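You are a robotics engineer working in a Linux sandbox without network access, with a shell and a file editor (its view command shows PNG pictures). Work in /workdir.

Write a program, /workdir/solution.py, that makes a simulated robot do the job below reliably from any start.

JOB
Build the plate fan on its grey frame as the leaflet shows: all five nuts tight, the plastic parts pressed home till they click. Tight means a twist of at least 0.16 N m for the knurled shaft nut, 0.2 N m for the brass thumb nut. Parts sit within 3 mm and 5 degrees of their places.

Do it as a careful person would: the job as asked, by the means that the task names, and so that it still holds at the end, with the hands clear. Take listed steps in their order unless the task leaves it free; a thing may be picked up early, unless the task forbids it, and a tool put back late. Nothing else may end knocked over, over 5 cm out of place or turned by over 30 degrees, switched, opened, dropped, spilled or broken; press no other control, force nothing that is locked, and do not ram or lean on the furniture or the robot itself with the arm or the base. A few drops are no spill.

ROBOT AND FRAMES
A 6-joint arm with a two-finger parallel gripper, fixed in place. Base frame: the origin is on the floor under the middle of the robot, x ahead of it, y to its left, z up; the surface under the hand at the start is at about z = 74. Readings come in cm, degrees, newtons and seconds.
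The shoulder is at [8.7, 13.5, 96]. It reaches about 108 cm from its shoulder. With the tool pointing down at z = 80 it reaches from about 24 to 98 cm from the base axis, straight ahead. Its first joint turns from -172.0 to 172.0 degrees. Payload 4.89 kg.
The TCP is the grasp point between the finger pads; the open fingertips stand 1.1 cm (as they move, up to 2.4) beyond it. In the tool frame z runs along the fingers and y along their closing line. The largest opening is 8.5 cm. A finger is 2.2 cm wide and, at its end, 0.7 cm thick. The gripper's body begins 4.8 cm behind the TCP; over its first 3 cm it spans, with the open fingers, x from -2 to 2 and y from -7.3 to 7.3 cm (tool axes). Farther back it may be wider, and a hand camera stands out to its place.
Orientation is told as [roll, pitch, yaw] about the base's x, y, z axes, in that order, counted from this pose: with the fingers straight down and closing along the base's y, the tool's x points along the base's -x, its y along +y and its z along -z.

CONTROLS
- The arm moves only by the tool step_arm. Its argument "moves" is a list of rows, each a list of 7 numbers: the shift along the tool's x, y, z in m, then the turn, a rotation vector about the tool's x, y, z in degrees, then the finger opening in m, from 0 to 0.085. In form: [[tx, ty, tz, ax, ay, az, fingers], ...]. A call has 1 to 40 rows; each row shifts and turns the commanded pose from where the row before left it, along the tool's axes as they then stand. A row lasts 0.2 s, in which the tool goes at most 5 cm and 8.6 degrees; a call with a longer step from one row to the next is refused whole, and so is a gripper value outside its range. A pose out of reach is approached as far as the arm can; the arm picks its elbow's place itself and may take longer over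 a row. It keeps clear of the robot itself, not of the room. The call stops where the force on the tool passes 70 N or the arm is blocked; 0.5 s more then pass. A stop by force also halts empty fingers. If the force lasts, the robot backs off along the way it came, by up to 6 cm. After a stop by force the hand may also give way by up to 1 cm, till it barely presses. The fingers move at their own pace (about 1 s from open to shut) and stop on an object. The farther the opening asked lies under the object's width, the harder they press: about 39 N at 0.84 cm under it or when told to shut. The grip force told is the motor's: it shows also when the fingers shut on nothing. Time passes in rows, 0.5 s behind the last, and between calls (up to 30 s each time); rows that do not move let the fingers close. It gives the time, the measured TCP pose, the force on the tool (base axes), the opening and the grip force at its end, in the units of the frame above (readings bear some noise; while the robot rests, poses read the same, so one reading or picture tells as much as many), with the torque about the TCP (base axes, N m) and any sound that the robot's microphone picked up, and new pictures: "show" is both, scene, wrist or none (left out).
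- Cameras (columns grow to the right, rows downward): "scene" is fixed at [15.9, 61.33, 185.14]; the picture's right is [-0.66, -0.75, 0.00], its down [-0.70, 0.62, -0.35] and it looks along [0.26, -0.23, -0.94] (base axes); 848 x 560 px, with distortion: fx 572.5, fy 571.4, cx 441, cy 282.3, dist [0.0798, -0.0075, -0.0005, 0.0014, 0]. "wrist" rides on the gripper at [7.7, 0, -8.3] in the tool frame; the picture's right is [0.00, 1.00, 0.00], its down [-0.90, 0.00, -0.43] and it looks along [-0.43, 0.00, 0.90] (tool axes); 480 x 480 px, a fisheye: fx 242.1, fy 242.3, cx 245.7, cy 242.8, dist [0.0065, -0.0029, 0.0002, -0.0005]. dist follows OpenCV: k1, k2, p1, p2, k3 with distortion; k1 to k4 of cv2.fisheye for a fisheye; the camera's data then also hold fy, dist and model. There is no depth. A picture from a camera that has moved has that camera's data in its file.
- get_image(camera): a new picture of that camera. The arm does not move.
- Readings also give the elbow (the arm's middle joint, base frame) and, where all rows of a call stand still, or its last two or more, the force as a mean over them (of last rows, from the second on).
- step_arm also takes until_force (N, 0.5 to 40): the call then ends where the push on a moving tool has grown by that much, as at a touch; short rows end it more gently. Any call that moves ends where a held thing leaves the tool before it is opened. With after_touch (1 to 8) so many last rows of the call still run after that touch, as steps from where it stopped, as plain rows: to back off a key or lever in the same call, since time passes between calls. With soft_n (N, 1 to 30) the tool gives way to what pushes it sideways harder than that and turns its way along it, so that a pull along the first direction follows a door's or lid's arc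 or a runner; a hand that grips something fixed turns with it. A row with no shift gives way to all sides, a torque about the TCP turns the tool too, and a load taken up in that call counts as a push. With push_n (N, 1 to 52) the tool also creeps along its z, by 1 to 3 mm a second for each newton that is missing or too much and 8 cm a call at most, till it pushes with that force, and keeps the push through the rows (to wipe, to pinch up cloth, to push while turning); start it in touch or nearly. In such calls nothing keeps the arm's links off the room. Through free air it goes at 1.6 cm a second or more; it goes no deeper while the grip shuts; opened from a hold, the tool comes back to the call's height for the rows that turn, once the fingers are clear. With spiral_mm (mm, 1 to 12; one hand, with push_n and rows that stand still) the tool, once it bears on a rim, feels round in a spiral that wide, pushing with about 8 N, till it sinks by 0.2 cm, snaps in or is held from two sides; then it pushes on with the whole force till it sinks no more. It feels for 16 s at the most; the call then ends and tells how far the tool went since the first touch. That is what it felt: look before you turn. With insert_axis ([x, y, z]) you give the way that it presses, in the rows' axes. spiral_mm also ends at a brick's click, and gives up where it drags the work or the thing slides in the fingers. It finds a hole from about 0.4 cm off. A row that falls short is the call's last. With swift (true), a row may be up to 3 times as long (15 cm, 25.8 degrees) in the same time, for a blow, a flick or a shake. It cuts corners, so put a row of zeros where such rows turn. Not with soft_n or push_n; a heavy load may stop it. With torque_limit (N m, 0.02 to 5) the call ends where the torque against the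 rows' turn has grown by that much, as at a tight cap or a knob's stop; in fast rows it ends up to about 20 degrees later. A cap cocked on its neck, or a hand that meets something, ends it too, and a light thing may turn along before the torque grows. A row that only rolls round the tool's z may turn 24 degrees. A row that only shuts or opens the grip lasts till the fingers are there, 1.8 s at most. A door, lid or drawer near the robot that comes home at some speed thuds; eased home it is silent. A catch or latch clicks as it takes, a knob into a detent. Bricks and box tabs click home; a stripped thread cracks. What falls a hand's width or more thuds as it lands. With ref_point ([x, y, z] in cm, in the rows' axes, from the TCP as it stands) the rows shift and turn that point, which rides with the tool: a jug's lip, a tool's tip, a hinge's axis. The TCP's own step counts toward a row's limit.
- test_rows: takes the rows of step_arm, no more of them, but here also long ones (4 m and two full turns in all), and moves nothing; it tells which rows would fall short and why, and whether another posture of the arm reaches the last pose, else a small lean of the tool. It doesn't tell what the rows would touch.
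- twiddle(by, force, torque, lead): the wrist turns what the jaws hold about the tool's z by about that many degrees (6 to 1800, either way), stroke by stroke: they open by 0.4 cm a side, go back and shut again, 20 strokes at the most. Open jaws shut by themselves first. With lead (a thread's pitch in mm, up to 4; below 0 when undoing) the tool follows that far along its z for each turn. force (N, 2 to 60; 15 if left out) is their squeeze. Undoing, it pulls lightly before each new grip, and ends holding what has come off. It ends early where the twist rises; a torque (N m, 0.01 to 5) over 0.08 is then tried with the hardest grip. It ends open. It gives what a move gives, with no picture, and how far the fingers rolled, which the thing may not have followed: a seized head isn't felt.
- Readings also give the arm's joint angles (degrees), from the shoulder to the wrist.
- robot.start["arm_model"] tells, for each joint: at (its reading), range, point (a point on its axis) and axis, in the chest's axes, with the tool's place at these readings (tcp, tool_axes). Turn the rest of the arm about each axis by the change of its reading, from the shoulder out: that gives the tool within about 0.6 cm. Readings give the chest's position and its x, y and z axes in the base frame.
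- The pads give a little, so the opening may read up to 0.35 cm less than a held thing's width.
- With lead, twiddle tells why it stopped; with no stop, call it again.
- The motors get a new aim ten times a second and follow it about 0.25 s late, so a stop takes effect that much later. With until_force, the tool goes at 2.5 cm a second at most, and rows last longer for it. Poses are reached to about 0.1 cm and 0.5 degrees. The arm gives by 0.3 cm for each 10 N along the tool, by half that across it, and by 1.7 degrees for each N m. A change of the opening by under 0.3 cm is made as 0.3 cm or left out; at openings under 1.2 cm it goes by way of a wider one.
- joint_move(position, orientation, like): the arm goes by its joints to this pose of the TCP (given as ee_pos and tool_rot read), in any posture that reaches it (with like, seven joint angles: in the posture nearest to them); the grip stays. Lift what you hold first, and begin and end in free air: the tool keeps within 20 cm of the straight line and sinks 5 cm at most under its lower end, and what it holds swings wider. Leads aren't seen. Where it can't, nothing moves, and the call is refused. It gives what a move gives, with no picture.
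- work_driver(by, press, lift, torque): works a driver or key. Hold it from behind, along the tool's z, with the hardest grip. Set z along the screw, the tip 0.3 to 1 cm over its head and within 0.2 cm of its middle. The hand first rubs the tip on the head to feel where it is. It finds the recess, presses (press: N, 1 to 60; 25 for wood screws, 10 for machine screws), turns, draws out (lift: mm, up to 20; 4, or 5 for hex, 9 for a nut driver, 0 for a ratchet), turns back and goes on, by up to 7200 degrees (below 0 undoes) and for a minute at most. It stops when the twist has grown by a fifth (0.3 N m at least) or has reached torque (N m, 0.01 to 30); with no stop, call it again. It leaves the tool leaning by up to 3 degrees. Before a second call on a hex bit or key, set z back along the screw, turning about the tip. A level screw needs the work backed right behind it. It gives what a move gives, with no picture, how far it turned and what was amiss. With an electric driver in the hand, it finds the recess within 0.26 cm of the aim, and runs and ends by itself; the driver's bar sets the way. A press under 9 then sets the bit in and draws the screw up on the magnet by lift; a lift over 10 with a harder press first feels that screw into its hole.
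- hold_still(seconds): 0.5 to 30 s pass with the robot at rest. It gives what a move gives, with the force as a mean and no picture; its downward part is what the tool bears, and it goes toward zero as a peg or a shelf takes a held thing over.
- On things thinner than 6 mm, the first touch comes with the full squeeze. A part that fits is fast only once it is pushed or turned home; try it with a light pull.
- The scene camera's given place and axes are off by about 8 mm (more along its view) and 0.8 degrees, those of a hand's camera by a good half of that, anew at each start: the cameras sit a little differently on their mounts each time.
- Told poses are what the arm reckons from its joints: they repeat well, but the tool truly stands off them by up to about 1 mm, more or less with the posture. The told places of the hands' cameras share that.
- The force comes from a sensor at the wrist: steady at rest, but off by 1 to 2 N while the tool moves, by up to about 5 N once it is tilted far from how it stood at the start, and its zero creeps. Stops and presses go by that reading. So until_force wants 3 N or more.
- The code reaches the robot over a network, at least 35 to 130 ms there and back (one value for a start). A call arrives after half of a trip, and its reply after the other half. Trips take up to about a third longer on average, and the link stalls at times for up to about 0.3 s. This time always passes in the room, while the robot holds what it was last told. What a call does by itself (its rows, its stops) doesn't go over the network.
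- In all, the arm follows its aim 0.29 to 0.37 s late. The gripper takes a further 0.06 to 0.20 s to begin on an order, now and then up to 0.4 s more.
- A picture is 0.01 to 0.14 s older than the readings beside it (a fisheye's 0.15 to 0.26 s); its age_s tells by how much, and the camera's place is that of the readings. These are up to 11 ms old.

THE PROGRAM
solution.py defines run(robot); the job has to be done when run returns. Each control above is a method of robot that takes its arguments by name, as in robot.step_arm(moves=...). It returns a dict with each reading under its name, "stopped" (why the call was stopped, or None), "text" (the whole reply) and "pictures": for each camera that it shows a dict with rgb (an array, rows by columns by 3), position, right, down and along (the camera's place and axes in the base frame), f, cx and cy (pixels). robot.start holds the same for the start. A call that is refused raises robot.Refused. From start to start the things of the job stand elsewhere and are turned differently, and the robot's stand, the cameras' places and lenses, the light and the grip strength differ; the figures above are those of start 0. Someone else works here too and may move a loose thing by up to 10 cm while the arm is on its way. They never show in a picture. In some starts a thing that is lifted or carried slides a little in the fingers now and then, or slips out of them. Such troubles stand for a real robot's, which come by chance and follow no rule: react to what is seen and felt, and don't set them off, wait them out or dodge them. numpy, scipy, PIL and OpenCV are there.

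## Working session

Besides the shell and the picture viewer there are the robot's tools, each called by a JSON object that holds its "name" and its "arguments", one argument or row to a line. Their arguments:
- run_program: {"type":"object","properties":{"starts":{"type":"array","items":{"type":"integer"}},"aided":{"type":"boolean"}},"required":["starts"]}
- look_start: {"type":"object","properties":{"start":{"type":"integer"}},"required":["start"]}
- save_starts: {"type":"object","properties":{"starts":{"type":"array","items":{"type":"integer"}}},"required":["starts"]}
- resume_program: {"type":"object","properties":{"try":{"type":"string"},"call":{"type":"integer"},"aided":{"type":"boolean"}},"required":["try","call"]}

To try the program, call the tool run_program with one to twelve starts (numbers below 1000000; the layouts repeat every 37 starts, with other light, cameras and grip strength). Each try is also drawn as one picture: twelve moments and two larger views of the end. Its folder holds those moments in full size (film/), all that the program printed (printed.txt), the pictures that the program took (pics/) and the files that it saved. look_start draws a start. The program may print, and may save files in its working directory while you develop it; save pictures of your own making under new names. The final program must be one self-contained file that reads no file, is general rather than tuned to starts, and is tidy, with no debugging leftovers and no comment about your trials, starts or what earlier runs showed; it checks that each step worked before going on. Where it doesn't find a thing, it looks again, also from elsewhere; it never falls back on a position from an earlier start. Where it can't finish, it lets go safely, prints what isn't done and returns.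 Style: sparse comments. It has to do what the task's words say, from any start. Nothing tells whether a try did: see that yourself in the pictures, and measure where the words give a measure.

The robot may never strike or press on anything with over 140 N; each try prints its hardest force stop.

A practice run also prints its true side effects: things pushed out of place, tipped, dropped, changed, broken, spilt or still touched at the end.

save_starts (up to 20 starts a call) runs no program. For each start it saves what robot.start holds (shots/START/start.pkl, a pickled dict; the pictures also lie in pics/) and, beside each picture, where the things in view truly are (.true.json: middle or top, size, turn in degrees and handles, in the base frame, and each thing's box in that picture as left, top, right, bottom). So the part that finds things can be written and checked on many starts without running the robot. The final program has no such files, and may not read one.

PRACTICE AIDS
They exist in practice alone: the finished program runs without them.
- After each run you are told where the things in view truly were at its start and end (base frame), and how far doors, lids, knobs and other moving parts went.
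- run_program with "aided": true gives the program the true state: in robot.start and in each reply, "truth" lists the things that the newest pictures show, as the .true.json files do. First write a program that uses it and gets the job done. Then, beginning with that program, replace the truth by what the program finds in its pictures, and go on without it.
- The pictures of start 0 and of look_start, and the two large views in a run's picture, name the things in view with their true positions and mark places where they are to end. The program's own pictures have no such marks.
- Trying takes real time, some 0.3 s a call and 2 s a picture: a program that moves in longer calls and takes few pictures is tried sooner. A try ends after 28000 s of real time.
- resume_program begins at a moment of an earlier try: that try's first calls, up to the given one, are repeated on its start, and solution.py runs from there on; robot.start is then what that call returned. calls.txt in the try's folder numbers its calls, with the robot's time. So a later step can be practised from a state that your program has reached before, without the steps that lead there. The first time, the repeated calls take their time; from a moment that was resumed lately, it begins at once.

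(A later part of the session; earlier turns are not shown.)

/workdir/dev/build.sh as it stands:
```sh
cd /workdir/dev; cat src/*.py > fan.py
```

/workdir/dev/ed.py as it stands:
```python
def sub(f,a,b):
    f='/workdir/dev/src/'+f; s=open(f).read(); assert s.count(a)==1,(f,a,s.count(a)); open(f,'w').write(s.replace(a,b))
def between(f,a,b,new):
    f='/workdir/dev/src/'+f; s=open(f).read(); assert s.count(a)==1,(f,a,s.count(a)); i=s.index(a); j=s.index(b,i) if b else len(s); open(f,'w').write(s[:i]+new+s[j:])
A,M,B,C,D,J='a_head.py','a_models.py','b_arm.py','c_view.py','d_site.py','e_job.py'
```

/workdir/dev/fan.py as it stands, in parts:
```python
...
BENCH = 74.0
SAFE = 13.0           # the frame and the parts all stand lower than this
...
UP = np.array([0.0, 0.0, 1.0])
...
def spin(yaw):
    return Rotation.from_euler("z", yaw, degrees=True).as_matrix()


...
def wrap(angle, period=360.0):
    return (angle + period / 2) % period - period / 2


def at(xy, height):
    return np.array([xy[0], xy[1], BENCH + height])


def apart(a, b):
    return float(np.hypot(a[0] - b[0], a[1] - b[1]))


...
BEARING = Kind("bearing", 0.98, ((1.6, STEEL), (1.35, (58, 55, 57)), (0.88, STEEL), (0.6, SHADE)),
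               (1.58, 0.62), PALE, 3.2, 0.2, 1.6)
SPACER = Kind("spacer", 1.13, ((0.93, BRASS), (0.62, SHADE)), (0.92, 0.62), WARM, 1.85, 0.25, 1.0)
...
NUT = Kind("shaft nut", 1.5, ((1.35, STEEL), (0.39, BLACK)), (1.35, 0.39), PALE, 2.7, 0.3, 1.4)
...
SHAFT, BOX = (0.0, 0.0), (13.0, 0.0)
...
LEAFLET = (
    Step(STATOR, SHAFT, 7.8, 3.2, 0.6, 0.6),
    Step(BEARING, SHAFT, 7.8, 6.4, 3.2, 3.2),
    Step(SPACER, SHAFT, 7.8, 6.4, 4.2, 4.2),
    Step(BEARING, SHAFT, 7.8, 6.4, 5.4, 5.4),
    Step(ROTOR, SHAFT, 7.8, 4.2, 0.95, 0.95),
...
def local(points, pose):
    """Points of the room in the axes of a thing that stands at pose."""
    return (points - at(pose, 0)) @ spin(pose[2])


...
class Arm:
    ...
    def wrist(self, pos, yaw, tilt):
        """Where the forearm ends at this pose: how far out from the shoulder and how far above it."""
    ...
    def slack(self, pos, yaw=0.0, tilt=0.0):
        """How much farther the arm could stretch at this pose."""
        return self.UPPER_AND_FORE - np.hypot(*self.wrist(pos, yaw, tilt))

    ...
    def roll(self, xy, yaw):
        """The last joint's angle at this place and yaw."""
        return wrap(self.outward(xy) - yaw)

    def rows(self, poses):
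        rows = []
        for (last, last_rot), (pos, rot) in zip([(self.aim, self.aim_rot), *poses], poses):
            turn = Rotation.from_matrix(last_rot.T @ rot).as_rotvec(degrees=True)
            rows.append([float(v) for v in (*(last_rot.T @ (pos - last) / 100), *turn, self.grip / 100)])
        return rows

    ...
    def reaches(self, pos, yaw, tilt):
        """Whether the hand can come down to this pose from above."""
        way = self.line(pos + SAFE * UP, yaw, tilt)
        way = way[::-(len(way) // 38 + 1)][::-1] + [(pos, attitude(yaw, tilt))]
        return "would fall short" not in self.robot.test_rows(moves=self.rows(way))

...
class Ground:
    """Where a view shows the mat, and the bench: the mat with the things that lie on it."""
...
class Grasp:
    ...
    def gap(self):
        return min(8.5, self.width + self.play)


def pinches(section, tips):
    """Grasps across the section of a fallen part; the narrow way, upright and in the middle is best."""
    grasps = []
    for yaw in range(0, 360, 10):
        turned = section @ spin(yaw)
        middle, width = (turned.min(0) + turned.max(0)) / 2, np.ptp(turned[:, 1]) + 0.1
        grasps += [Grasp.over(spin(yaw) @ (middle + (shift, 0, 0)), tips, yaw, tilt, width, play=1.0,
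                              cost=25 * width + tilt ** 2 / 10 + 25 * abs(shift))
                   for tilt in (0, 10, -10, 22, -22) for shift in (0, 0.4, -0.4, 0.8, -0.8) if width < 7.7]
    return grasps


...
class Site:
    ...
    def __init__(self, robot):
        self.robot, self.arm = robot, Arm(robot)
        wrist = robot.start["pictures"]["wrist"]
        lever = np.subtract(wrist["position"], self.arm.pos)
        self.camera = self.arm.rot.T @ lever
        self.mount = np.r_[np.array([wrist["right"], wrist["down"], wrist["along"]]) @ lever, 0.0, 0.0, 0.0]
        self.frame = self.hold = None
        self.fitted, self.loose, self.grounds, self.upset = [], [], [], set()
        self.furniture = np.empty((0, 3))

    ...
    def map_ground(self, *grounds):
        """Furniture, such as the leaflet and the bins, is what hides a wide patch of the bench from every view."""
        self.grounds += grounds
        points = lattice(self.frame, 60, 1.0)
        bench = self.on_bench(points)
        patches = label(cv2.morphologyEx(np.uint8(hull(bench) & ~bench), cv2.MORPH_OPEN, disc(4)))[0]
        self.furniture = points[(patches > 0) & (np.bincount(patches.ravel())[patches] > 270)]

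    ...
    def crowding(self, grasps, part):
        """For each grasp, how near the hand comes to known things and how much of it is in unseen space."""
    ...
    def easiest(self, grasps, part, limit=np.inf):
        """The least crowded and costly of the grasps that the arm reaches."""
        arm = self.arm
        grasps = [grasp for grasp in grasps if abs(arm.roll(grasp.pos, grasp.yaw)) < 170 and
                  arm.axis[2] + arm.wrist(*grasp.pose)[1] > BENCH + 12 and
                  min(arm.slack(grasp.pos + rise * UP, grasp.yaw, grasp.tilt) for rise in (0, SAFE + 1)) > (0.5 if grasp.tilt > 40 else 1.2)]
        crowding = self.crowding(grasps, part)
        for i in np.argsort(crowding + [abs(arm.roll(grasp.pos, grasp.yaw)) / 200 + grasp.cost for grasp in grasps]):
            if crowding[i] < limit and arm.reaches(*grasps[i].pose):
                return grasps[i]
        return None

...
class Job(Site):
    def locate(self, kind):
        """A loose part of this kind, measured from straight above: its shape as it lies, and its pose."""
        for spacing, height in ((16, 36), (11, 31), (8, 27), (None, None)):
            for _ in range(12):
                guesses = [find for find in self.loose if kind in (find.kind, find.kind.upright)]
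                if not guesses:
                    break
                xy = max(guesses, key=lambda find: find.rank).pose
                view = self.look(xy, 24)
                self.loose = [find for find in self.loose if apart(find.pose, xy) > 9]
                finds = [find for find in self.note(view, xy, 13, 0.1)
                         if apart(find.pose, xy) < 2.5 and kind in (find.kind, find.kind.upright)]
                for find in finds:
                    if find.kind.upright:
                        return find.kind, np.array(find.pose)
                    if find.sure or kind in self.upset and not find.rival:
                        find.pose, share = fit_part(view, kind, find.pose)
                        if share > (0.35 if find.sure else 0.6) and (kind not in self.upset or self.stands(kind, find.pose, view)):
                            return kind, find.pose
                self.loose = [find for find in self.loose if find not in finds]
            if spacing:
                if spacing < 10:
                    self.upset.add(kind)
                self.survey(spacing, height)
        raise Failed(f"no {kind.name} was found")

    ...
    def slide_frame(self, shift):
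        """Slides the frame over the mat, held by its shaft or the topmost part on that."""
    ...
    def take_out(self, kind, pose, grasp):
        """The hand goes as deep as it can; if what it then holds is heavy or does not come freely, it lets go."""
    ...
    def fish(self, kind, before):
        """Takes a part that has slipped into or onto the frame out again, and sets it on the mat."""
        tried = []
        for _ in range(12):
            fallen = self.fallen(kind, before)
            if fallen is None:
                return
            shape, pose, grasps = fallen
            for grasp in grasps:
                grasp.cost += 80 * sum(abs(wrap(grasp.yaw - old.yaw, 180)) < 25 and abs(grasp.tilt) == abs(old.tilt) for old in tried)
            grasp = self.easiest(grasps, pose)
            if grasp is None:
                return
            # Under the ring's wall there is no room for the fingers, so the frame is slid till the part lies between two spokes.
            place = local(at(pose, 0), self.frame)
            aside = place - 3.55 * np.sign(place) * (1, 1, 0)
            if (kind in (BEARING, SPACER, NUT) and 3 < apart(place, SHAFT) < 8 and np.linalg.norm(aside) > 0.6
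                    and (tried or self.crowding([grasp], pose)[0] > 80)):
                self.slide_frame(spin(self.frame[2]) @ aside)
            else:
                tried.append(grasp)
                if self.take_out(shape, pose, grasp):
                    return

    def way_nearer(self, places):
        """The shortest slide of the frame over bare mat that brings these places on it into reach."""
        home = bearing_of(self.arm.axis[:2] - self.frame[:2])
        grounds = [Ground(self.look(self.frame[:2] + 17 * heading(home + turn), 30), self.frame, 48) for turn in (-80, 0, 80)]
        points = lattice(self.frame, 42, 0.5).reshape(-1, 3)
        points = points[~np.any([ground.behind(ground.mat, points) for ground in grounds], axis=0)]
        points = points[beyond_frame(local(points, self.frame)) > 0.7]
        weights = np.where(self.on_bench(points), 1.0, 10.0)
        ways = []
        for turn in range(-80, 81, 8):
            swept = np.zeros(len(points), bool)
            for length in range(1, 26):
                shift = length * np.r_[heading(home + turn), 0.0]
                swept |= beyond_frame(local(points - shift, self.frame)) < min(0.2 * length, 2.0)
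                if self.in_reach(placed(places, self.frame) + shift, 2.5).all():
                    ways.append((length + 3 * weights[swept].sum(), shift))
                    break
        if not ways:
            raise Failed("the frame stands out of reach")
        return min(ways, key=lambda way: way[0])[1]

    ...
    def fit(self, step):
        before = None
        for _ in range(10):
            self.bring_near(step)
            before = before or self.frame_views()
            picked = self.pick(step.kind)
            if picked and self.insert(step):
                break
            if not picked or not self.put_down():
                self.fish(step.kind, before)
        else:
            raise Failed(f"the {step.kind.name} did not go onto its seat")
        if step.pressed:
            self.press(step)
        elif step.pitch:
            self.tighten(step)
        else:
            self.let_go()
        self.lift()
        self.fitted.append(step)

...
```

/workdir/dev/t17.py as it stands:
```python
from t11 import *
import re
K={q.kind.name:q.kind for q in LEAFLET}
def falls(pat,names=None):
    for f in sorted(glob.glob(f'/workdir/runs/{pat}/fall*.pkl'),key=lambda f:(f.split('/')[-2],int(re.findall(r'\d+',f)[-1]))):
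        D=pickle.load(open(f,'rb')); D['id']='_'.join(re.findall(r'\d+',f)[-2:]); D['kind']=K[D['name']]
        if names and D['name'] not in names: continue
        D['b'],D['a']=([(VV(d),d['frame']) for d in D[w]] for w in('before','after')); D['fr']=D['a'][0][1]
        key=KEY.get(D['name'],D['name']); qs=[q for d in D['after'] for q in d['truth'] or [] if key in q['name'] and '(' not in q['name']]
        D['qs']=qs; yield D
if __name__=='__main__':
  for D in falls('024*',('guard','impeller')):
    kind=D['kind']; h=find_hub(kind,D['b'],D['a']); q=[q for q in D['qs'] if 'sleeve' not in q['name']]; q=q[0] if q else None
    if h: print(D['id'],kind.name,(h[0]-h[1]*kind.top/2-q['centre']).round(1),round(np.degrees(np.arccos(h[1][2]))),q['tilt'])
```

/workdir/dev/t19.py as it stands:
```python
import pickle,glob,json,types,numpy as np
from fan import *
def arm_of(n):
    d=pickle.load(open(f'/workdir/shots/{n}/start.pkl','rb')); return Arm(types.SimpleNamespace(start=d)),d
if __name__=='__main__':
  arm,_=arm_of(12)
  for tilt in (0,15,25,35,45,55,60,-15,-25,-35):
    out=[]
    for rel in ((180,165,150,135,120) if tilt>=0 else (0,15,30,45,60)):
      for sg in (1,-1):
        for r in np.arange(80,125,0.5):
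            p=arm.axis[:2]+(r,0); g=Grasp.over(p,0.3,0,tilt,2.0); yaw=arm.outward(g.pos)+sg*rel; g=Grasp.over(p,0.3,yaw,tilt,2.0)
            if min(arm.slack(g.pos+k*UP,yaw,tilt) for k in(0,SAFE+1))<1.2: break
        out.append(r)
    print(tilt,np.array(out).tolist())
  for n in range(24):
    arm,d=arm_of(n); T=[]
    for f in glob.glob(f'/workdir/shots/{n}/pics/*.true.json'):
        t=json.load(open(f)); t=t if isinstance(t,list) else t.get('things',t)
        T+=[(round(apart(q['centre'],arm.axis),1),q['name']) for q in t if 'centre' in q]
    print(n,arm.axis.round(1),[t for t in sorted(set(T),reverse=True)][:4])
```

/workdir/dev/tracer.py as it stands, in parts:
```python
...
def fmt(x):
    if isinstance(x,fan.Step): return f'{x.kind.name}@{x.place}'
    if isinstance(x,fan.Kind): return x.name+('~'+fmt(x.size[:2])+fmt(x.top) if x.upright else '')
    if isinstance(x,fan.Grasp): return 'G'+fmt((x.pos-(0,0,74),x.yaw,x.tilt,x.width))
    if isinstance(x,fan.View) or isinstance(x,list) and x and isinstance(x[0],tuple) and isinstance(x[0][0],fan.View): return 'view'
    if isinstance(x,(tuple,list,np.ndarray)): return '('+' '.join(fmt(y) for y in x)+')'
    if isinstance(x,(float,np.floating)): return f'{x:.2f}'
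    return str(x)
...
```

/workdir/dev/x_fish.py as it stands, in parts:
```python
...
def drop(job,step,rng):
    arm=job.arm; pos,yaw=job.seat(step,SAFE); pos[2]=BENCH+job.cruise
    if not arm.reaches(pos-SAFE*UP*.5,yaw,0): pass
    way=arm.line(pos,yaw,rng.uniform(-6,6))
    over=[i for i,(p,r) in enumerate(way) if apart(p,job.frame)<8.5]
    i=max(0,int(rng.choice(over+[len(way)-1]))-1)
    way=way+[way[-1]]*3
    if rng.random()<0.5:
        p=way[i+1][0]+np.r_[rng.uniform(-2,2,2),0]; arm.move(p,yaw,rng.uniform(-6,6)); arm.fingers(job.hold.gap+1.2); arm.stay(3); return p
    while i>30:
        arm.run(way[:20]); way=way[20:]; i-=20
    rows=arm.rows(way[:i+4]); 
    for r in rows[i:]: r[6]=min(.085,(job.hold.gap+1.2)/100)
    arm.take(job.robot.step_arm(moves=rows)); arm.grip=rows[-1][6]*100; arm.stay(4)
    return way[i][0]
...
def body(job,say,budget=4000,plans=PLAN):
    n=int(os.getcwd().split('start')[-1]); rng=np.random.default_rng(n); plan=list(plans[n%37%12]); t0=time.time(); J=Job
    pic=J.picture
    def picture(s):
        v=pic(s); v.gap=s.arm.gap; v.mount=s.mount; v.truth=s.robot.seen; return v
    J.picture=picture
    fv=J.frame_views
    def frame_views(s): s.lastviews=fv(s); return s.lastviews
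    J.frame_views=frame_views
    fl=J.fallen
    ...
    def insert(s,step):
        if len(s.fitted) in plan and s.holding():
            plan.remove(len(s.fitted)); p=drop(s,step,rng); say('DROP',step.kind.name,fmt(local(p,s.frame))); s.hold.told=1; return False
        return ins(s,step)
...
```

```bash
cd /workdir/dev; awk '$1>=1240 && $1<=1335' ../runs/029_start97/events.txt | grep -v "fit_frame" | cut -c1-220; awk '$1>=1490' ../runs/029_start97/events.txt | grep -v "fit_frame" | cut -c1-220 | head -20;  awk '$1>=1277 && $1<=1292' ../runs/029_start97/log.txt | cut -c1-200
```

```text
1243 feel_top thumb nut -0.50 -> 0.03 
1243 stands thumb nut (37.53 43.76 0.00) view -> True 
1243 locate thumb nut -> (thumb nut (37.53 43.76 0.00)) 
1244 plan_grasp thumb nut (37.53 43.76 0.00) -> G((37.53 43.76 2.68) 10.00 0 2.40) 
1250 fit_part thumb nut d(-0.04 0.00 0.00) 0.79
1252 close_on thumb nut G((37.53 43.76 2.68) 10.00 0 2.40) -> True 
1254 grasp thumb nut (37.53 43.76 0.00) G((37.53 43.76 2.68) 10.00 0 2.40) -> True gap 2.44 yaw 10 tilt -0 (0.03 -0.00 2.69)
1258 DROP thumb nut (8.54 -7.43 16.00)
1259 put_down -> False 
1269 FALLEN thumb nut -> None truth ((13.50 18.70 1.20 90))
1269 fish thumb nut view -> None 
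1277 fit_part thumb nut d(0.06 -0.27 0.00) 0.26
1277 locate thumb nut -> (thumb nut~(1.75 2.51)1.97 (72.32 29.15 99.46)) 
1278 plan_roll thumb nut~(1.75 2.51)1.97 (72.32 29.15 99.46) -> G((72.55 27.75 2.76) 99.46 -30 2.51) 
1281 is_bare (62.49 19.11 74.00) 2.53 -> True 
1281 plan_set_down thumb nut~(1.75 2.51)1.97 (72.32 29.15 99.46) G((72.55 27.75 2.76) 99.46 -30 2.51) True -> G((63.52 17.68 2.29) -54.20 60 2.51) 
1287 close_on thumb nut~(1.75 2.51)1.97 G((72.55 27.75 2.76) 99.46 -30 2.51) -> False 
1287 grasp thumb nut~(1.75 2.51)1.97 (72.32 29.15 99.46) G((72.55 27.75 2.76) 99.46 -30 2.51) -> False gap 4.16 yaw 99 tilt -30 
1290 fit_part thumb nut d(0.18 -0.26 0.00) 0.28
1290 locate thumb nut -> (thumb nut~(1.73 2.52)1.98 (72.33 29.17 90.00)) 
1291 plan_roll thumb nut~(1.73 2.52)1.98 (72.33 29.17 90.00) -> G((72.33 27.75 2.76) 90.00 -30 2.52) 
1294 is_bare (62.49 19.11 74.00) 2.53 -> True 
1294 plan_set_down thumb nut~(1.73 2.52)1.98 (72.33 29.17 90.00) G((72.33 27.75 2.76) 90.00 -30 2.52) True -> G((63.52 17.68 2.29) -54.20 60 2.52) 
1303 close_on thumb nut~(1.73 2.52)1.98 G((72.33 27.75 2.76) 90.00 -30 2.52) -> False 
1303 grasp thumb nut~(1.73 2.52)1.98 (72.33 29.17 90.00) G((72.33 27.75 2.76) 90.00 -30 2.52) -> False gap 4.16 yaw 90 tilt -30 
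1306 fit_part thumb nut d(0.09 -0.21 0.00) 0.21
1306 locate thumb nut -> (thumb nut~(1.81 2.44)1.96 (72.30 29.16 90.00)) 
1307 plan_roll thumb nut~(1.81 2.44)1.96 (72.30 29.16 90.00) -> G((72.30 27.78 2.76) 90.00 -30 2.44) 
1310 is_bare (62.49 19.11 74.00) 2.52 -> True 
1310 plan_set_down thumb nut~(1.81 2.44)1.96 (72.30 29.16 90.00) G((72.30 27.78 2.76) 90.00 -30 2.44) True -> G((63.53 17.67 2.29) -54.20 60 2.44) 
1317 close_on thumb nut~(1.81 2.44)1.96 G((72.30 27.78 2.76) 90.00 -30 2.44) -> False 
1317 grasp thumb nut~(1.81 2.44)1.96 (72.30 29.16 90.00) G((72.30 27.78 2.76) 90.00 -30 2.44) -> False gap 4.16 yaw 90 tilt -30 
1320 fit_part thumb nut d(0.16 -0.18 0.00) 0.21
1320 locate thumb nut -> (thumb nut~(1.74 2.58)1.93 (72.27 29.16 98.13)) 
1321 plan_roll thumb nut~(1.74 2.58)1.93 (72.27 29.16 98.13) -> G((72.47 27.76 2.75) 98.13 -30 2.58) 
1324 is_bare (62.49 19.11 74.00) 2.56 -> True 
1324 plan_set_down thumb nut~(1.74 2.58)1.93 (72.27 29.16 98.13) G((72.47 27.76 2.75) 98.13 -30 2.58) True -> G((63.53 17.66 2.29) -54.20 60 2.58) 
1330 close_on thumb nut~(1.74 2.58)1.93 G((72.47 27.76 2.75) 98.13 -30 2.58) -> False 
1330 grasp thumb nut~(1.74 2.58)1.93 (72.27 29.16 98.13) G((72.47 27.76 2.75) 98.13 -30 2.58) -> False gap 4.16 yaw 98 tilt -30 
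1333 fit_part thumb nut d(0.07 -0.19 0.00) 0.33
1333 locate thumb nut -> (thumb nut~(1.73 2.44)2.05 (72.34 29.13 90.00)) 
1334 plan_roll thumb nut~(1.73 2.44)2.05 (72.34 29.13 90.00) -> G((72.34 27.71 2.76) 90.00 -30 2.44) 
1492 is_bare (62.49 19.11 74.00) 2.52 -> True 
1492 plan_set_down thumb nut~(1.81 2.44)1.96 (72.31 29.17 90.00) G((72.31 27.78 2.76) 90.00 -30 2.44) True -> G((63.53 17.67 2.29) -54.20 60 2.44) 
1501 close_on thumb nut~(1.81 2.44)1.96 G((72.31 27.78 2.76) 90.00 -30 2.44) -> False 
1501 grasp thumb nut~(1.81 2.44)1.96 (72.31 29.17 90.00) G((72.31 27.78 2.76) 90.00 -30 2.44) -> False gap 4.16 yaw 90 tilt -30 
1504 fit_part thumb nut d(0.06 -0.26 0.00) 0.30
1504 locate thumb nut -> (thumb nut~(1.81 2.52)1.90 (72.26 29.15 90.00)) 
1505 plan_roll thumb nut~(1.81 2.52)1.90 (72.26 29.15 90.00) -> G((72.26 27.77 2.76) 90.00 -30 2.52) 
1508 is_bare (62.49 19.11 74.00) 2.55 -> True 
1508 plan_set_down thumb nut~(1.81 2.52)1.90 (72.26 29.15 90.00) G((72.26 27.77 2.76) 90.00 -30 2.52) True -> G((63.55 17.65 2.29) -54.20 60 2.52) 
1515 close_on thumb nut~(1.81 2.52)1.90 G((72.26 27.77 2.76) 90.00 -30 2.52) -> True 
1517 grasp thumb nut~(1.81 2.52)1.90 (72.26 29.15 90.00) G((72.26 27.77 2.76) 90.00 -30 2.52) -> True gap 2.44 yaw 90 tilt -30 (0.21 0.00 3.21)
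1523 put_down G((63.55 17.65 2.29) -54.20 60 2.52) -> True 
1525 fit_part thumb nut d(0.05 0.04 0.00) 0.85
1526 plan_grasp thumb nut (62.63 18.90 0.00) -> G((62.63 18.90 2.68) 10.00 0 2.40) 
1536 feel_top thumb nut -0.50 -> 0.04 
1536 stands thumb nut (62.63 18.90 0.00) view -> True 
1536 locate thumb nut -> (thumb nut (62.63 18.90 0.00)) 
1537 plan_grasp thumb nut (62.63 18.90 0.00) -> G((62.63 18.90 2.68) 10.00 0 2.40) 
1544 fit_part thumb nut d(0.00 -0.02 0.00) 0.68
1546 close_on thumb nut G((62.63 18.90 2.68) 10.00 0 2.40) -> True 
1277 get_  {'camera': 'wrist'}
1278 test 15 
1279 test 15 
1280 step 8  p[70.18, 19.93, 17.15] r[-0.2, 0.0, 6.0] F[0.5, -0.2, 1.0] M[0.01, 0.03, 0.05] g3.37/0.1 | joints allow a turn about the tool's z of: [170.0, -170.0]
1281 get_  {'camera': 'wrist'}
1282 step 1  p[70.18, 19.94, 17.15] r[-0.2, 0.0, 5.5] F[0.4, -0.1, 1.0] M[-0.01, 0.01, 0.03] g4.16/0.0 | joints allow a turn about the tool's z of: [170.0, -170.0]
1283 step 19  p[72.58, 27.84, 16.06] r[0.1, -30.1, 99.2] F[-0.7, 0.7, 0.6] M[-0.18, -0.14, 0.0] g4.16/0.2 | joints allow a turn about the tool's z of: [270.0, -70.0]
1284 step 20 {'until_force': 6} p[72.54, 27.77, 6.37] r[0.2, -30.1, 99.2] F[-0.6, 1.1, 0.9] M[-0.24, -0.12, 0.0] g4.16/0.2 | joints allow a turn about the tool's z of: [270.0, -70.0]
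1285 step 4  p[72.62, 27.85, 5.77] r[0.2, -30.1, 99.2] F[-0.6, 0.8, 0.9] M[-0.22, -0.12, 0.01] g4.16/0.1 | joints allow a turn about the tool's z of: [270.0, -70.0]
1286 step 4  p[72.57, 27.78, 5.78] r[0.1, -30.1, 99.2] F[-0.4, 0.9, 1.0] M[-0.23, -0.09, 0.02] g4.16/0.0 | joints allow a turn about the tool's z of: [270.0, -70.0]
1287 step 11 {'until_force': 5} p[72.53, 27.8, 4.41] r[0.1, -30.1, 99.2] F[-0.9, 0.7, 0.6] M[-0.19, -0.14, -0.02] g4.16/0.0 | joints allow a turn about the tool's z of: [270.0, -70.0] | stopped in row
1288 step 8  p[72.5, 27.73, 15.94] r[0.1, -30.1, 99.2] F[-0.3, 0.5, 0.3] M[-0.15, -0.08, 0.01] g4.16/0.1 | joints allow a turn about the tool's z of: [270.0, -70.0]
1289 step 17  p[79.96, 30.54, 15.92] r[0.1, 0.1, 12.9] F[0.4, -0.6, 1.3] M[0.04, 0.03, 0.05] g4.16/0.0 | joints allow a turn about the tool's z of: [170.0, -170.0]
1290 get_  {'camera': 'wrist'}
1291 test 13 
1292 test 15 
```

```bash
cd /workdir/dev; awk '$1==1287 || $1==1303 || $1==1514' ../runs/029_start97/log.txt | cut -c1-600; awk '$1>=1195 && $1<=1300' ../runs/029_start95/events.txt | grep -v "fit_frame" | cut -c1-200;  awk '$1>=1620' ../runs/029_start95/events.txt | grep -v "fit_frame" | cut -c1-200 | tail -22
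```

```text
1287 step 11 {'until_force': 5} p[72.53, 27.8, 4.41] r[0.1, -30.1, 99.2] F[-0.9, 0.7, 0.6] M[-0.19, -0.14, -0.02] g4.16/0.0 | joints allow a turn about the tool's z of: [270.0, -70.0] | stopped in row 7: the force on the tool changed by as much as was asked; the commanded pose now lies on the row's line, as far along as the tool got
1303 step 11 {'until_force': 5} p[72.35, 27.76, 3.93] r[0.1, -29.9, 89.8] F[-0.3, 0.7, 0.7] M[-0.19, -0.07, 0.02] g4.16/0.1 | joints allow a turn about the tool's z of: [260.0, -80.0] | stopped in row 9: the force on the tool changed by as much as was asked; the commanded pose now lies on the row's line, as far along as the tool got
1514 step 11 {'until_force': 5} p[72.19, 27.67, 2.85] r[-0.1, -30.0, 90.1] F[-1.0, 0.7, 1.0] M[-0.21, -0.16, -0.04] g4.16/0.0 | joints allow a turn about the tool's z of: [260.0, -80.0]
1195 put_down -> False 
1206 FALLEN sleeve -> None truth ((7.90 8.00 7.40 0) (8.50 4.20 2.20 0) (-4.10 -18.50 0.80 90) (-14.70 -15.40 1.80 0))
1206 fish sleeve view -> None 
1214 fit_part sleeve d(0.02 0.03 0.00) 1.00
1215 plan_grasp sleeve (73.08 58.82 0.00) -> G((72.72 58.76 4.12) 190.00 15 1.60) 
1215 stands sleeve (73.08 58.82 0.00) view -> True 
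1215 locate sleeve -> (sleeve (73.08 58.82 0.00)) 
1216 plan_grasp sleeve (73.08 58.82 0.00) -> G((72.72 58.76 4.12) 190.00 15 1.60) 
1219 is_bare (47.82 56.38 74.00) 1.80 -> True 
1219 plan_set_down sleeve (73.08 58.82 0.00) G((72.72 58.76 4.12) 190.00 15 1.60) False -> G((48.09 56.63 4.12) 42.51 15 1.60) 
1226 fit_part sleeve d(-0.00 0.00 0.00) 0.96
1228 close_on sleeve G((72.72 58.76 4.12) 190.00 15 1.60) -> True 
1230 grasp sleeve (73.08 58.82 0.00) G((72.72 58.76 4.12) 190.00 15 1.60) -> True gap 1.57 yaw 190 tilt 15 (-0.70 0.00 4.05)
1233 SLIP False sleeve tcp (48.11 56.58 9.68) src (73.08 58.82 0.00) [([54.2, 32.3, 81.4], 0), ([62.1, 60.2, 74.8], 90), ([53.1, 35.9, 76.2], 0), ([46.2, 54.5, 74.8], 90)]
1235 put_down G((48.09 56.63 4.12) 42.51 15 1.60) -> False 
1246 FALLEN sleeve -> None truth ((7.90 8.00 7.40 0) (12.50 -15.20 0.80 90) (8.50 4.20 2.20 0) (-4.10 -18.50 0.80 90))
1246 fish sleeve view -> None 
1250 fit_part sleeve d(0.00 0.00 0.00) 0.00
1254 fit_part sleeve d(-0.05 -0.03 0.00) 0.23
1254 fit_part sleeve d(-0.24 0.20 0.00) 0.30
1254 locate sleeve -> (sleeve~(3.77 1.55)1.60 (46.22 54.48 47.49)) 
1255 plan_roll sleeve~(3.77 1.55)1.60 (46.22 54.48 47.49) -> G((45.78 53.99 2.79) 47.49 -30 1.55) 
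1258 is_bare (43.83 63.39 74.00) 3.04 -> True 
1258 plan_set_down sleeve~(3.77 1.55)1.60 (46.22 54.48 47.49) G((45.78 53.99 2.79) 47.49 -30 1.55) True -> G((45.79 63.00 2.54) -11.22 60 1.55) 
1268 close_on sleeve~(3.77 1.55)1.60 G((45.78 53.99 2.79) 47.49 -30 1.55) -> True 
1270 grasp sleeve~(3.77 1.55)1.60 (46.22 54.48 47.49) G((45.78 53.99 2.79) 47.49 -30 1.55) -> True gap 1.59 yaw 47 tilt -30 (0.87 -0.00 2.79)
1276 put_down G((45.79 63.00 2.54) -11.22 60 1.55) -> True 
1278 fit_part sleeve d(0.03 -0.00 0.00) 0.97
1279 plan_grasp sleeve (43.83 63.45 0.00) -> G((43.83 63.45 3.91) 50.00 0 1.60) 
1286 feel_top sleeve -0.50 -> 0.03 
1286 stands sleeve (43.83 63.45 0.00) view -> True 
1286 locate sleeve -> (sleeve (43.83 63.45 0.00)) 
1287 plan_grasp sleeve (43.83 63.45 0.00) -> G((43.83 63.45 3.91) 50.00 0 1.60) 
1295 fit_part sleeve d(-0.03 -0.02 0.00) 0.82
1297 close_on sleeve G((43.83 63.45 3.91) 50.00 0 1.60) -> True 
1299 grasp sleeve (43.83 63.45 0.00) G((43.83 63.45 3.91) 50.00 0 1.60) -> True gap 1.57 yaw 50 tilt 0 (0.02 0.00 3.90)
1622 survey 8 27 -> None 
1632 locate sleeve RAISED Failed('no sleeve was found')
1632 END Failed('no sleeve was found') 
```

```bash
cd /workdir/dev; grep -n "sleeve" ../runs/029_start95/events.txt | grep "FALLEN\|take_out\|FISH\|DROP\|fish" | head -32 | cut -c1-170;  awk '$1>=790 && $1<=830' ../runs/029_start95/log.txt | grep -v "^#\|get_\|test" | cut -c1-130 | head -20
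```

```text
324:814 DROP sleeve (8.84 5.07 16.88)
331:826 FALLEN sleeve -> (8.34 4.06)sleeve~(1.60 1.36)3.56 tips 1.2 truth ((8.40 4.30 2.20 0) (-6.40 -16.70 1.80 0) (-14.80 -15.40 1.80 0))
335:840 take_out sleeve~(1.60 1.36)3.56 (53.17 36.12 174.57) G((52.10 36.11 3.57) 0 -10 1.48) -> None 
341:852 FALLEN sleeve -> (8.40 4.20)sleeve~(1.60 1.20)3.56 tips 1.4 truth ((-6.30 -16.80 1.80 0) (8.50 4.30 2.20 0) (-14.70 -15.40 1.80 0))
345:866 take_out sleeve~(1.60 1.20)3.56 (53.15 35.97 8.59) G((52.63 35.88 3.85) 10 -22 1.33) -> None 
351:878 FALLEN sleeve -> (8.32 4.42)sleeve~(1.61 1.50)3.56 tips 2.6 truth ((-14.80 -15.40 1.80 0) (-6.40 -16.80 1.80 0) (8.40 4.20 2.20 0))
356:891 take_out sleeve~(1.61 1.50)3.56 (53.25 35.73 154.96) G((52.89 35.34 4.97) 50 10 1.66) -> None 
362:904 FALLEN sleeve -> (8.01 4.34)sleeve~(1.89 1.05)3.56 tips 0.8 truth ((8.50 4.30 2.20 0) (-6.40 -16.80 1.80 0) (-14.70 -15.40 1.80 0))
366:915 take_out sleeve~(1.89 1.05)3.56 (53.55 35.89 132.29) G((54.06 35.27 3.02) 130 0 1.16) -> None 
372:926 FALLEN sleeve -> (8.26 4.22)sleeve~(1.88 1.34)3.56 tips 1.4 truth ((8.40 4.30 2.20 0) (-14.80 -15.40 1.80 0) (-6.40 -16.80 1.80 0))
376:936 take_out sleeve~(1.88 1.34)3.56 (53.28 35.96 162.04) G((52.21 35.91 3.77) 0 -10 1.51) -> None 
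382:948 FALLEN sleeve -> (8.40 4.10)sleeve~(1.60 1.40)3.56 tips 2.6 truth ((-6.30 -16.80 1.80 0) (8.50 4.20 2.20 0) (-14.70 -15.40 1.80 0))
386:959 take_out sleeve~(1.60 1.40)3.56 (53.14 36.03 8.59) G((52.22 35.87 5.05) 10 -22 1.51) -> None 
392:970 FALLEN sleeve -> (8.24 4.08)sleeve~(1.79 1.25)3.56 tips 1.2 truth ((8.50 4.20 2.20 0) (-6.40 -16.80 1.80 0) (-14.70 -15.40 1.80 0))
396:983 take_out sleeve~(1.79 1.25)3.56 (53.29 36.10 162.03) G((52.04 36.54 3.65) 340 -22 1.36) -> None 
402:995 FALLEN sleeve -> (8.30 4.20)sleeve~(1.80 1.20)3.56 tips 2.2 truth ((-14.80 -15.40 1.80 0) (-6.40 -16.80 1.80 0) (8.40 4.20 2.20 0))
406:1008 take_out sleeve~(1.80 1.20)3.56 (53.24 35.95 8.62) G((53.05 36.97 4.56) 100 10 1.90) -> None 
412:1019 FALLEN sleeve -> (8.30 4.20)sleeve~(1.80 1.20)3.56 tips 1.4 truth ((-6.30 -16.80 1.80 0) (8.50 4.20 2.20 0) (-14.70 -15.40 1.80 0))
416:1029 take_out sleeve~(1.80 1.20)3.56 (53.27 35.97 8.60) G((52.97 35.61 3.61) 50 0 1.93) -> None 
422:1042 FALLEN sleeve -> (8.32 4.16)sleeve~(1.61 1.07)3.56 tips 1.0 truth ((-6.30 -16.80 1.80 0) (8.50 4.30 2.20 0) (-14.70 -15.40 1.80 0))
426:1054 take_out sleeve~(1.61 1.07)3.56 (53.23 36.02 125.15) G((53.15 36.14 3.37) 130 -10 1.20) -> None 
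432:1065 FALLEN sleeve -> (8.32 4.17)sleeve~(2.09 1.30)3.34 tips 1.0 truth ((-6.30 -16.80 1.80 0) (8.50 4.30 2.20 0) (-14.70 -15.40 1.80 0))
436:1078 take_out sleeve~(2.09 1.30)3.34 (53.24 36.02 157.66) G((51.98 36.46 3.45) 340 -22 1.42) -> None 
442:1089 FALLEN sleeve -> (8.38 4.34)sleeve~(2.06 1.52)2.91 tips 0.7 truth ((-6.30 -16.80 1.80 0) (8.50 4.30 2.20 0) (-14.70 -15.40 1.80 0))
446:1103 take_out sleeve~(2.06 1.52)2.91 (53.20 35.83 125.18) G((53.13 36.67 2.93) 100 0 1.89) -> None 
447:1103 fish sleeve view -> None 
479:1194 DROP sleeve (-7.01 -8.15 16.86)
486:1206 FALLEN sleeve -> None truth ((7.90 8.00 7.40 0) (8.50 4.20 2.20 0) (-4.10 -18.50 0.80 90) (-14.70 -15.40 1.80 0))
487:1206 fish sleeve view -> None 
506:1246 FALLEN sleeve -> None truth ((7.90 8.00 7.40 0) (12.50 -15.20 0.80 90) (8.50 4.20 2.20 0) (-4.10 -18.50 0.80 90))
507:1246 fish sleeve view -> None 
568:1403 DROP sleeve (6.61 -8.03 16.86)
791 step 17  p[70.65, 50.48, 21.58] r[0.2, -0.2, 98.4] F[-1.1, 1.2, 0.4] M[-0.19, -0.15, 0.02] g0.0/27.0 | joints allow a turn abo
793 step 17  p[65.61, 54.19, 21.56] r[0.4, 0.2, 8.5] F[-0.6, 1.0, 0.9] M[-0.14, -0.1, 0.0] g0.0/26.8 | joints allow a turn about t
794 step 4  p[65.6, 54.2, 21.55] r[-0.3, 0.1, 8.5] F[-1.6, 1.2, 1.2] M[-0.19, -0.25, 0.0] g0.0/26.8 | joints allow a turn about th
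796 step 10  p[47.14, 65.69, 15.89] r[-0.1, 0.3, 48.0] F[-1.4, 0.5, 0.7] M[-0.07, -0.23, -0.01] g0.0/26.9 | joints allow a turn ab
799 step 1  p[47.14, 65.69, 15.89] r[-0.1, 0.3, 48.0] F[-1.2, 0.5, 0.7] M[-0.09, -0.24, -0.01] g3.21/0.1 | joints allow a turn abo
800 step 6  p[42.1, 59.99, 15.87] r[0.0, 0.2, 49.8] F[-1.4, 1.1, 1.4] M[-0.16, -0.2, -0.01] g3.21/0.2 | joints allow a turn about 
801 step 18 {'until_force': 6} p[42.09, 59.97, 7.24] r[0.0, 0.2, 49.8] F[-1.6, 1.1, 1.1] M[-0.17, -0.24, 0.0] g3.21/0.1 | joints a
802 step 4  p[42.09, 59.98, 6.63] r[0.0, 0.2, 49.8] F[-1.8, 0.2, 0.4] M[-0.04, -0.3, 0.0] g3.21/0.0 | joints allow a turn about th
803 step 4  p[42.01, 60.0, 6.77] r[0.0, 0.2, 49.8] F[-1.4, 0.9, 1.2] M[-0.14, -0.22, 0.0] g3.21/0.1 | joints allow a turn about th
804 step 4  p[42.05, 60.07, 6.74] r[0.0, 0.2, 49.8] F[-1.8, 1.4, 0.2] M[-0.2, -0.28, -0.01] g3.21/0.0 | joints allow a turn about 
805 step 4  p[42.05, 60.05, 6.73] r[0.0, 0.2, 49.8] F[-1.6, 0.9, 0.7] M[-0.11, -0.26, 0.0] g3.21/0.2 | joints allow a turn about t
806 step 4  p[41.95, 60.11, 6.78] r[0.0, 0.2, 49.8] F[-1.8, 0.8, 1.2] M[-0.11, -0.29, 0.0] g3.21/0.0 | joints allow a turn about t
808 step 10 {'until_force': 5} p[41.94, 60.07, 3.88] r[0.0, 0.2, 49.8] F[-1.8, 0.7, 0.7] M[-0.09, -0.27, 0.0] g3.21/0.0 | joints a
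809 step 1  p[41.93, 60.07, 3.88] r[0.0, 0.2, 49.8] F[-2.0, 0.7, 0.6] M[-0.09, -0.29, 0.0] g1.59/36.9 | joints allow a turn about 
811 step 9  p[41.97, 60.12, 16.84] r[0.0, 0.2, 49.8] F[-2.2, 0.5, 0.5] M[-0.1, -0.34, -0.02] g1.59/37.1 | joints allow a turn abou
813 step 12  p[54.01, 32.31, 16.91] r[-0.1, -3.9, 8.8] F[-1.6, 0.8, 0.4] M[-0.26, -0.28, -0.05] g2.75/0.1 | joints allow a turn ab
814 step 4  p[54.0, 32.32, 16.9] r[-0.2, -3.9, 8.8] F[-1.8, 1.5, 0.4] M[-0.24, -0.28, -0.04] g2.75/0.0 | joints allow a turn about
815 step 1  p[54.01, 32.32, 16.9] r[-0.2, -3.9, 8.8] F[-1.8, 1.4, 0.4] M[-0.24, -0.26, -0.05] g2.75/0.1 | joints allow a turn abou
816 step 17  p[58.75, 48.77, 21.62] r[-0.2, 0.2, 98.6] F[-1.6, 0.3, 1.1] M[-0.06, -0.24, -0.01] g2.75/0.1 | joints allow a turn ab
818 step 7  p[46.83, 47.0, 21.59] r[-0.2, 0.2, 98.6] F[-1.5, 0.8, 0.5] M[-0.14, -0.25, 0.0] g2.75/0.0 | joints allow a turn about 
```

```bash
cd /workdir/dev; cat > e9.py <<'E'
from ed import *
sub(C,'''for tilt in (0, 10, -10, 22, -22) for shift''','''for tilt in (0, 10, -10, 22, -22, 35, -35) for shift''')
sub(C,'''        return min(8.5, self.width + self.play)
''','''        return min(8.5, self.width + self.play)

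    def like(self, other):
        return apart(self.pos, other.pos) < 3 and abs(wrap(self.yaw - other.yaw, 180)) < 25 and abs(abs(self.tilt) - abs(other.tilt)) < 5
''')
sub(D,'''        self.fitted, self.loose, self.grounds, self.upset = [], [], [], set()
''','''        self.fitted, self.loose, self.grounds, self.missed, self.upset = [], [], [], [], set()
''')
sub(D,'''        """The least crowded and costly of the grasps that the arm reaches."""''','''        """The least crowded and costly of the grasps that the arm reaches; those like one that has missed count as crowded."""''')
sub(D,'''        crowding = self.crowding(grasps, part)
''','''        crowding = self.crowding(grasps, part) + [80 * sum(map(grasp.like, self.missed)) for grasp in grasps]
''')
sub(J,'''                self.upset.add(kind)
                if beyond_frame''','''                self.upset.add(kind)
                self.missed.append(grasp)
                if beyond_frame''')
between(J,'''        tried = []
''','''    def way_nearer''','''        for _ in range(12):
            fallen = self.fallen(kind, before)
            if fallen is None:
                return
            shape, pose, grasps = fallen
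            grasp = self.easiest(grasps, pose)
            if grasp is None:
                return
            # Under the ring's wall there is no room for the fingers, so the frame is slid till the part lies between two spokes.
            place = local(at(pose, 0), self.frame)
            aside = place - 3.55 * np.sign(place) * (1, 1, 0)
            if (kind in (BEARING, SPACER, NUT) and 3 < apart(place, SHAFT) < 8 and np.linalg.norm(aside) > 0.6
                    and (any(apart(miss.pos, pose) < 4 for miss in self.missed) or self.crowding([grasp], pose)[0] > 80)):
                self.slide_frame(spin(self.frame[2]) @ aside)
            elif self.take_out(shape, pose, grasp):
                return
            else:
                self.missed.append(grasp)

''')
sub(J,'''        before = None
        for _ in range(10):''','''        before, self.missed = None, []
        for _ in range(10):''')
E
python3 e9.py; sh build.sh; python3 -m pyflakes fan.py 2>&1 | head; awk 'length>135' fan.py | wc -l; awk 'length>135' fan.py; grep -n "def plan_grasp" -A12 fan.py
```

```text
python3.13: No module named pyflakes
2
        return apart(self.pos, other.pos) < 3 and abs(wrap(self.yaw - other.yaw, 180)) < 25 and abs(abs(self.tilt) - abs(other.tilt)) < 5
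                  min(arm.slack(grasp.pos + rise * UP, grasp.yaw, grasp.tilt) for rise in (0, SAFE + 1)) > (0.5 if grasp.tilt > 40 else 1.2)]
1246:    def plan_grasp(self, kind, pose, foot=0.0):
1247-        """Where the upright hand cannot get at a part, it leans."""
1248-        for tilts, limit in (((0,), 150), ((0, 15, 25, 35, 45), np.inf)):
1249-            grasps = [Grasp.over(pose, foot + kind.tips, pose[2] + turn, tilt, width, cost=tilt and 90 + tilt + 3 * skew + 5 * width)
1250-                      for tilt in tilts for turn, width, skew in kind.sides()
1251-                      if (width + skew / 10 < 8 if tilt else width < kind.width + 0.1 and not skew)]
1252-            grasp = self.easiest(grasps, pose, limit)
1253-            if grasp:
1254-                return grasp
1255-        raise Failed(f"the {kind.name} lies out of reach")
1256-
1257-    def plan_roll(self, kind, pose):
1258-        """A grasp that leans toward the camera, with the fingertips clear of the side that is to go down."""
```

```bash
cd /workdir/dev; python3 - <<'E'
from ed import *
sub(C,'''        return apart(self.pos, other.pos) < 3 and abs(wrap(self.yaw - other.yaw, 180)) < 25 and abs(abs(self.tilt) - abs(other.tilt)) < 5
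''','''        turn, lean = wrap(self.yaw - other.yaw, 180), abs(self.tilt) - abs(other.tilt)
        return apart(self.pos, other.pos) < 3 and abs(turn) < 25 and abs(lean) < 5
''')
between(D,'''        arm = self.arm
        grasps = [grasp for grasp in grasps if abs''','''        crowding = self.crowding''','''        arm = self.arm
        grasps = [grasp for grasp in grasps if arm.allows(*grasp.pose)]
''')
sub(B,'''    def rows(self, poses):''','''    def allows(self, pos, yaw, tilt):
        """Whether this pose and the way up from it suit the joints and keep the forearm off the bench."""
        return (abs(self.roll(pos, yaw)) < 170 and self.axis[2] + self.wrist(pos, yaw, tilt)[1] > BENCH + 12
                and min(self.slack(pos + rise * UP, yaw, tilt) for rise in (0, SAFE + 1)) > (0.5 if tilt > 40 else 1.2))

    def rows(self, poses):''')
s=open('x_fish.py').read()
s=s.replace("    i=max(0,int(rng.choice(over+[len(way)-1]))-1)\n","    i=max(0,int(rng.choice(over+[len(way)-1]))-1)\n    if rng.random()<0.35: i=int(rng.integers(0,max(1,len(way)-1)))\n")
s=s[:s.index('PLAN=')]+"PLAN=[[4,4,4,4,5,5],[0,2,3,4,4,5,7],[1,3,4,4,6,8,9],[4,4,7,7,10,10],[1,2,5,5,10,11,12],[3,4,5,11,13,14],[4,7,8,9,10,15],[2,5,11,12,16,17],[6,10,13,15,16,18],[4,14,16,17,18,19],[0,7,15,16,17,19],[3,9,12,16,18,19]]\n"+s[s.index('KEY='):]
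s=s.replace("plans[n%37%12]","plans[n%12]")
open('x_fish.py','w').write(s)
E
sh build.sh; cat > ../solution.py <<'E'
import sys
sys.path.insert(0,'/workdir/dev')
def run(robot):
    import tracer,x_fish
    tracer.run(robot,body=lambda j,s:x_fish.body(j,s,250,[[0,0]]*12),pics=False)
E
```

```text
(no output)
```

{"name": "run_program", "arguments": {
  "starts": [229],
  "aided": true
}}

```text
start 229: the program ran to its end; ended at 313 s after 107 calls; force stops 0; side effects: none; picture: runs/030_start229/film.png
truly, at the start (base frame, cm): plate fan frame middle [50.9, 56.7, 79.5], turned -45.0 degrees; small stator middle [62.7, 30.0, 75.2], turned 39.0 degrees; sealed bearing middle [20.1, 64.3, 74.5], turned -2.0 degrees; sealed bearing middle [33.0, 53.1, 74.5], turned -143.0 degrees; brass spacer middle [55.8, 71.8, 74.6], turned -176.0 degrees; small rotor middle [67.4, 16.9, 76.9], turned -79.0 degrees; guard sleeve middle [41.5, 76.7, 75.8], turned 104.0 degrees; guard sleeve middle [23.7, 54.0, 75.8], turned -33.0 degrees; guard sleeve middle [34.1, 45.7, 75.8], turned 123.0 degrees; guard sleeve middle [20.4, 77.5, 75.8], turned -108.0 degrees; small wire guard middle [30.9, 89.9, 76.5], turned -31.0 degrees; knurled shaft nut middle [27.3, 51.2, 74.8], turned 84.0 degrees; blue impeller middle [75.1, 43.0, 75.6], turned -37.0 degrees; white nose cap middle [52.2, 34.7, 75.0], turned -129.0 degrees; terminal block middle [45.0, 39.9, 75.1], turned 45.0 degrees; small capacitor middle [12.8, 79.7, 75.3], turned -130.0 degrees
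truly, at the end (base frame, cm): plate fan frame middle [50.9, 56.8, 79.5], turned -45.0 degrees; small stator middle [63.6, 29.0, 75.2], turned -1.0 degrees; sealed bearing middle [20.1, 64.3, 74.5], turned -2.0 degrees; sealed bearing middle [33.0, 53.1, 74.5], turned -143.0 degrees; brass spacer middle [55.8, 71.8, 74.6], turned -176.0 degrees; small rotor middle [67.4, 16.9, 76.9], turned -79.0 degrees; guard sleeve middle [41.5, 76.7, 75.8], turned 104.0 degrees; guard sleeve middle [23.7, 54.0, 75.8], turned -33.0 degrees; guard sleeve middle [34.1, 45.7, 75.8], turned 123.0 degrees; guard sleeve middle [20.4, 77.5, 75.8], turned -108.0 degrees; small wire guard middle [30.9, 89.9, 76.5], turned -31.0 degrees; knurled shaft nut middle [27.3, 51.2, 74.8], turned 84.0 degrees; blue impeller middle [75.1, 43.0, 75.6], turned -37.0 degrees; white nose cap middle [52.2, 34.7, 75.0], turned -129.0 degrees; terminal block middle [45.0, 39.9, 75.1], turned 45.0 degrees; small capacitor middle [12.8, 79.7, 75.3], turned -130.0 degrees
real 276s
```

```bash
cd /workdir/dev; grep -v "fit_frame" ../runs/030_start229/events.txt | cut -c1-170; cat > ../solution.py <<'E'
import sys
sys.path.insert(0,'/workdir/dev')
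def run(robot):
    import tracer,x_fish
    tracer.run(robot,body=x_fish.body,pics=False)
E
python3 - <<'E'
import sys; sys.path.insert(0,'/workdir/dev')
from t17 import *
from t19 import arm_of
from tracer import fmt
import time
# offline pass through the fishing decisions
for D in falls('029_start95',['sleeve']):
    arm,_=arm_of(95%37); j=Job.__new__(Job); j.arm=arm; j.robot=arm.robot=types.SimpleNamespace(test_rows=lambda moves:'')
    j.frame=D['fr']; j.hold=None; j.fitted=list(LEAFLET[:D['stage']]); j.loose=[]; j.grounds=[]; j.missed=[]; j.upset=set()
    j.map_ground(*(Ground(v,j.frame,45) for v,_ in D['a'])); j.frame_views=lambda:D['a']
    t=time.time(); shape,pose,gs=j.fallen(D['kind'],D['b'])
    for k in range(4):
        g=j.easiest(gs,pose); print(fmt(g),round(wrap(g.yaw-j.frame[2])),g.cost,j.crowding([g],pose),round(time.time()-t)); j.missed.append(g)
    print(len(j.furniture)); break
E
```

```text
3 find_frame -> view (47.67 58.45 316.00)
15 calibrate -> None (-0.43 -2.79 -10.23 -0.10 0.40 -0.14)(48.62 58.92 314.78)
51 survey 16 36 -> None 
53 fit_part stator d(-0.03 0.04 0.00) 0.98
53 locate stator -> (stator (62.60 30.08 0.00)) 
54 plan_grasp stator (62.60 30.08 0.00) -> G((62.60 30.08 3.06) 20.00 0 5.10) 
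60 fit_part stator d(0.05 0.01 0.00) 0.99
62 close_on stator G((62.60 30.08 3.06) 20.00 0 5.10) -> True 
64 grasp stator (62.60 30.08 0.00) G((62.60 30.08 3.06) 20.00 0 5.10) -> True gap 5.21 yaw 20 tilt 0 (-0.04 0.00 3.02)
68 DROP stator (0.65 -0.01 16.02)
69 put_down -> False 
79 FALLEN stator -> (0.10 -0.00)stator~(5.20 5.40)2.38 tips 1.1 truth ((0.10 0.10 1.80 0))
82 plan_roll stator~(5.20 5.40)2.38 (63.61 28.98 -10.38) -> G((63.17 29.06 2.43) -10.38 -30 5.40) 
84 is_bare (63.61 28.98 74.00) 4.75 -> True 
84 plan_set_down stator~(5.20 5.40)2.38 (48.68 58.91 44.83) G((48.68 58.91 2.16) 130 0.00 5.38) False -> G((63.61 28.98 2.16) 74.79 0.00 5.38) 
95 FISH shut G((48.83 58.78 2.97) 130 -10 5.38) rel yaw 175 cost 145 crowd 49 above -0.1 gap 5.15 True
105 put_down G((63.61 28.98 2.16) 74.79 0.00 5.38) -> True 
105 take_out stator~(5.20 5.40)2.38 (48.68 58.91 44.83) G((48.83 58.78 2.97) 130 -10 5.38) -> True 
105 fish stator view -> None 
105 END Failed('TEST OVER') 
G((52.10 36.11 3.57) 180 10 1.48) -9 67.10585500811781 [270.05670852] 11
G((52.61 36.11 3.65) 180 22 1.48) -9 85.5058550081178 [308.00439434] 19
G((52.10 36.11 3.57) 180 10 1.48) -9 67.10585500811781 [270.05670852] 26
G((52.72 35.61 3.57) 220 -10 1.71) 31 72.79460776297474 [345.7711478] 34
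904
```

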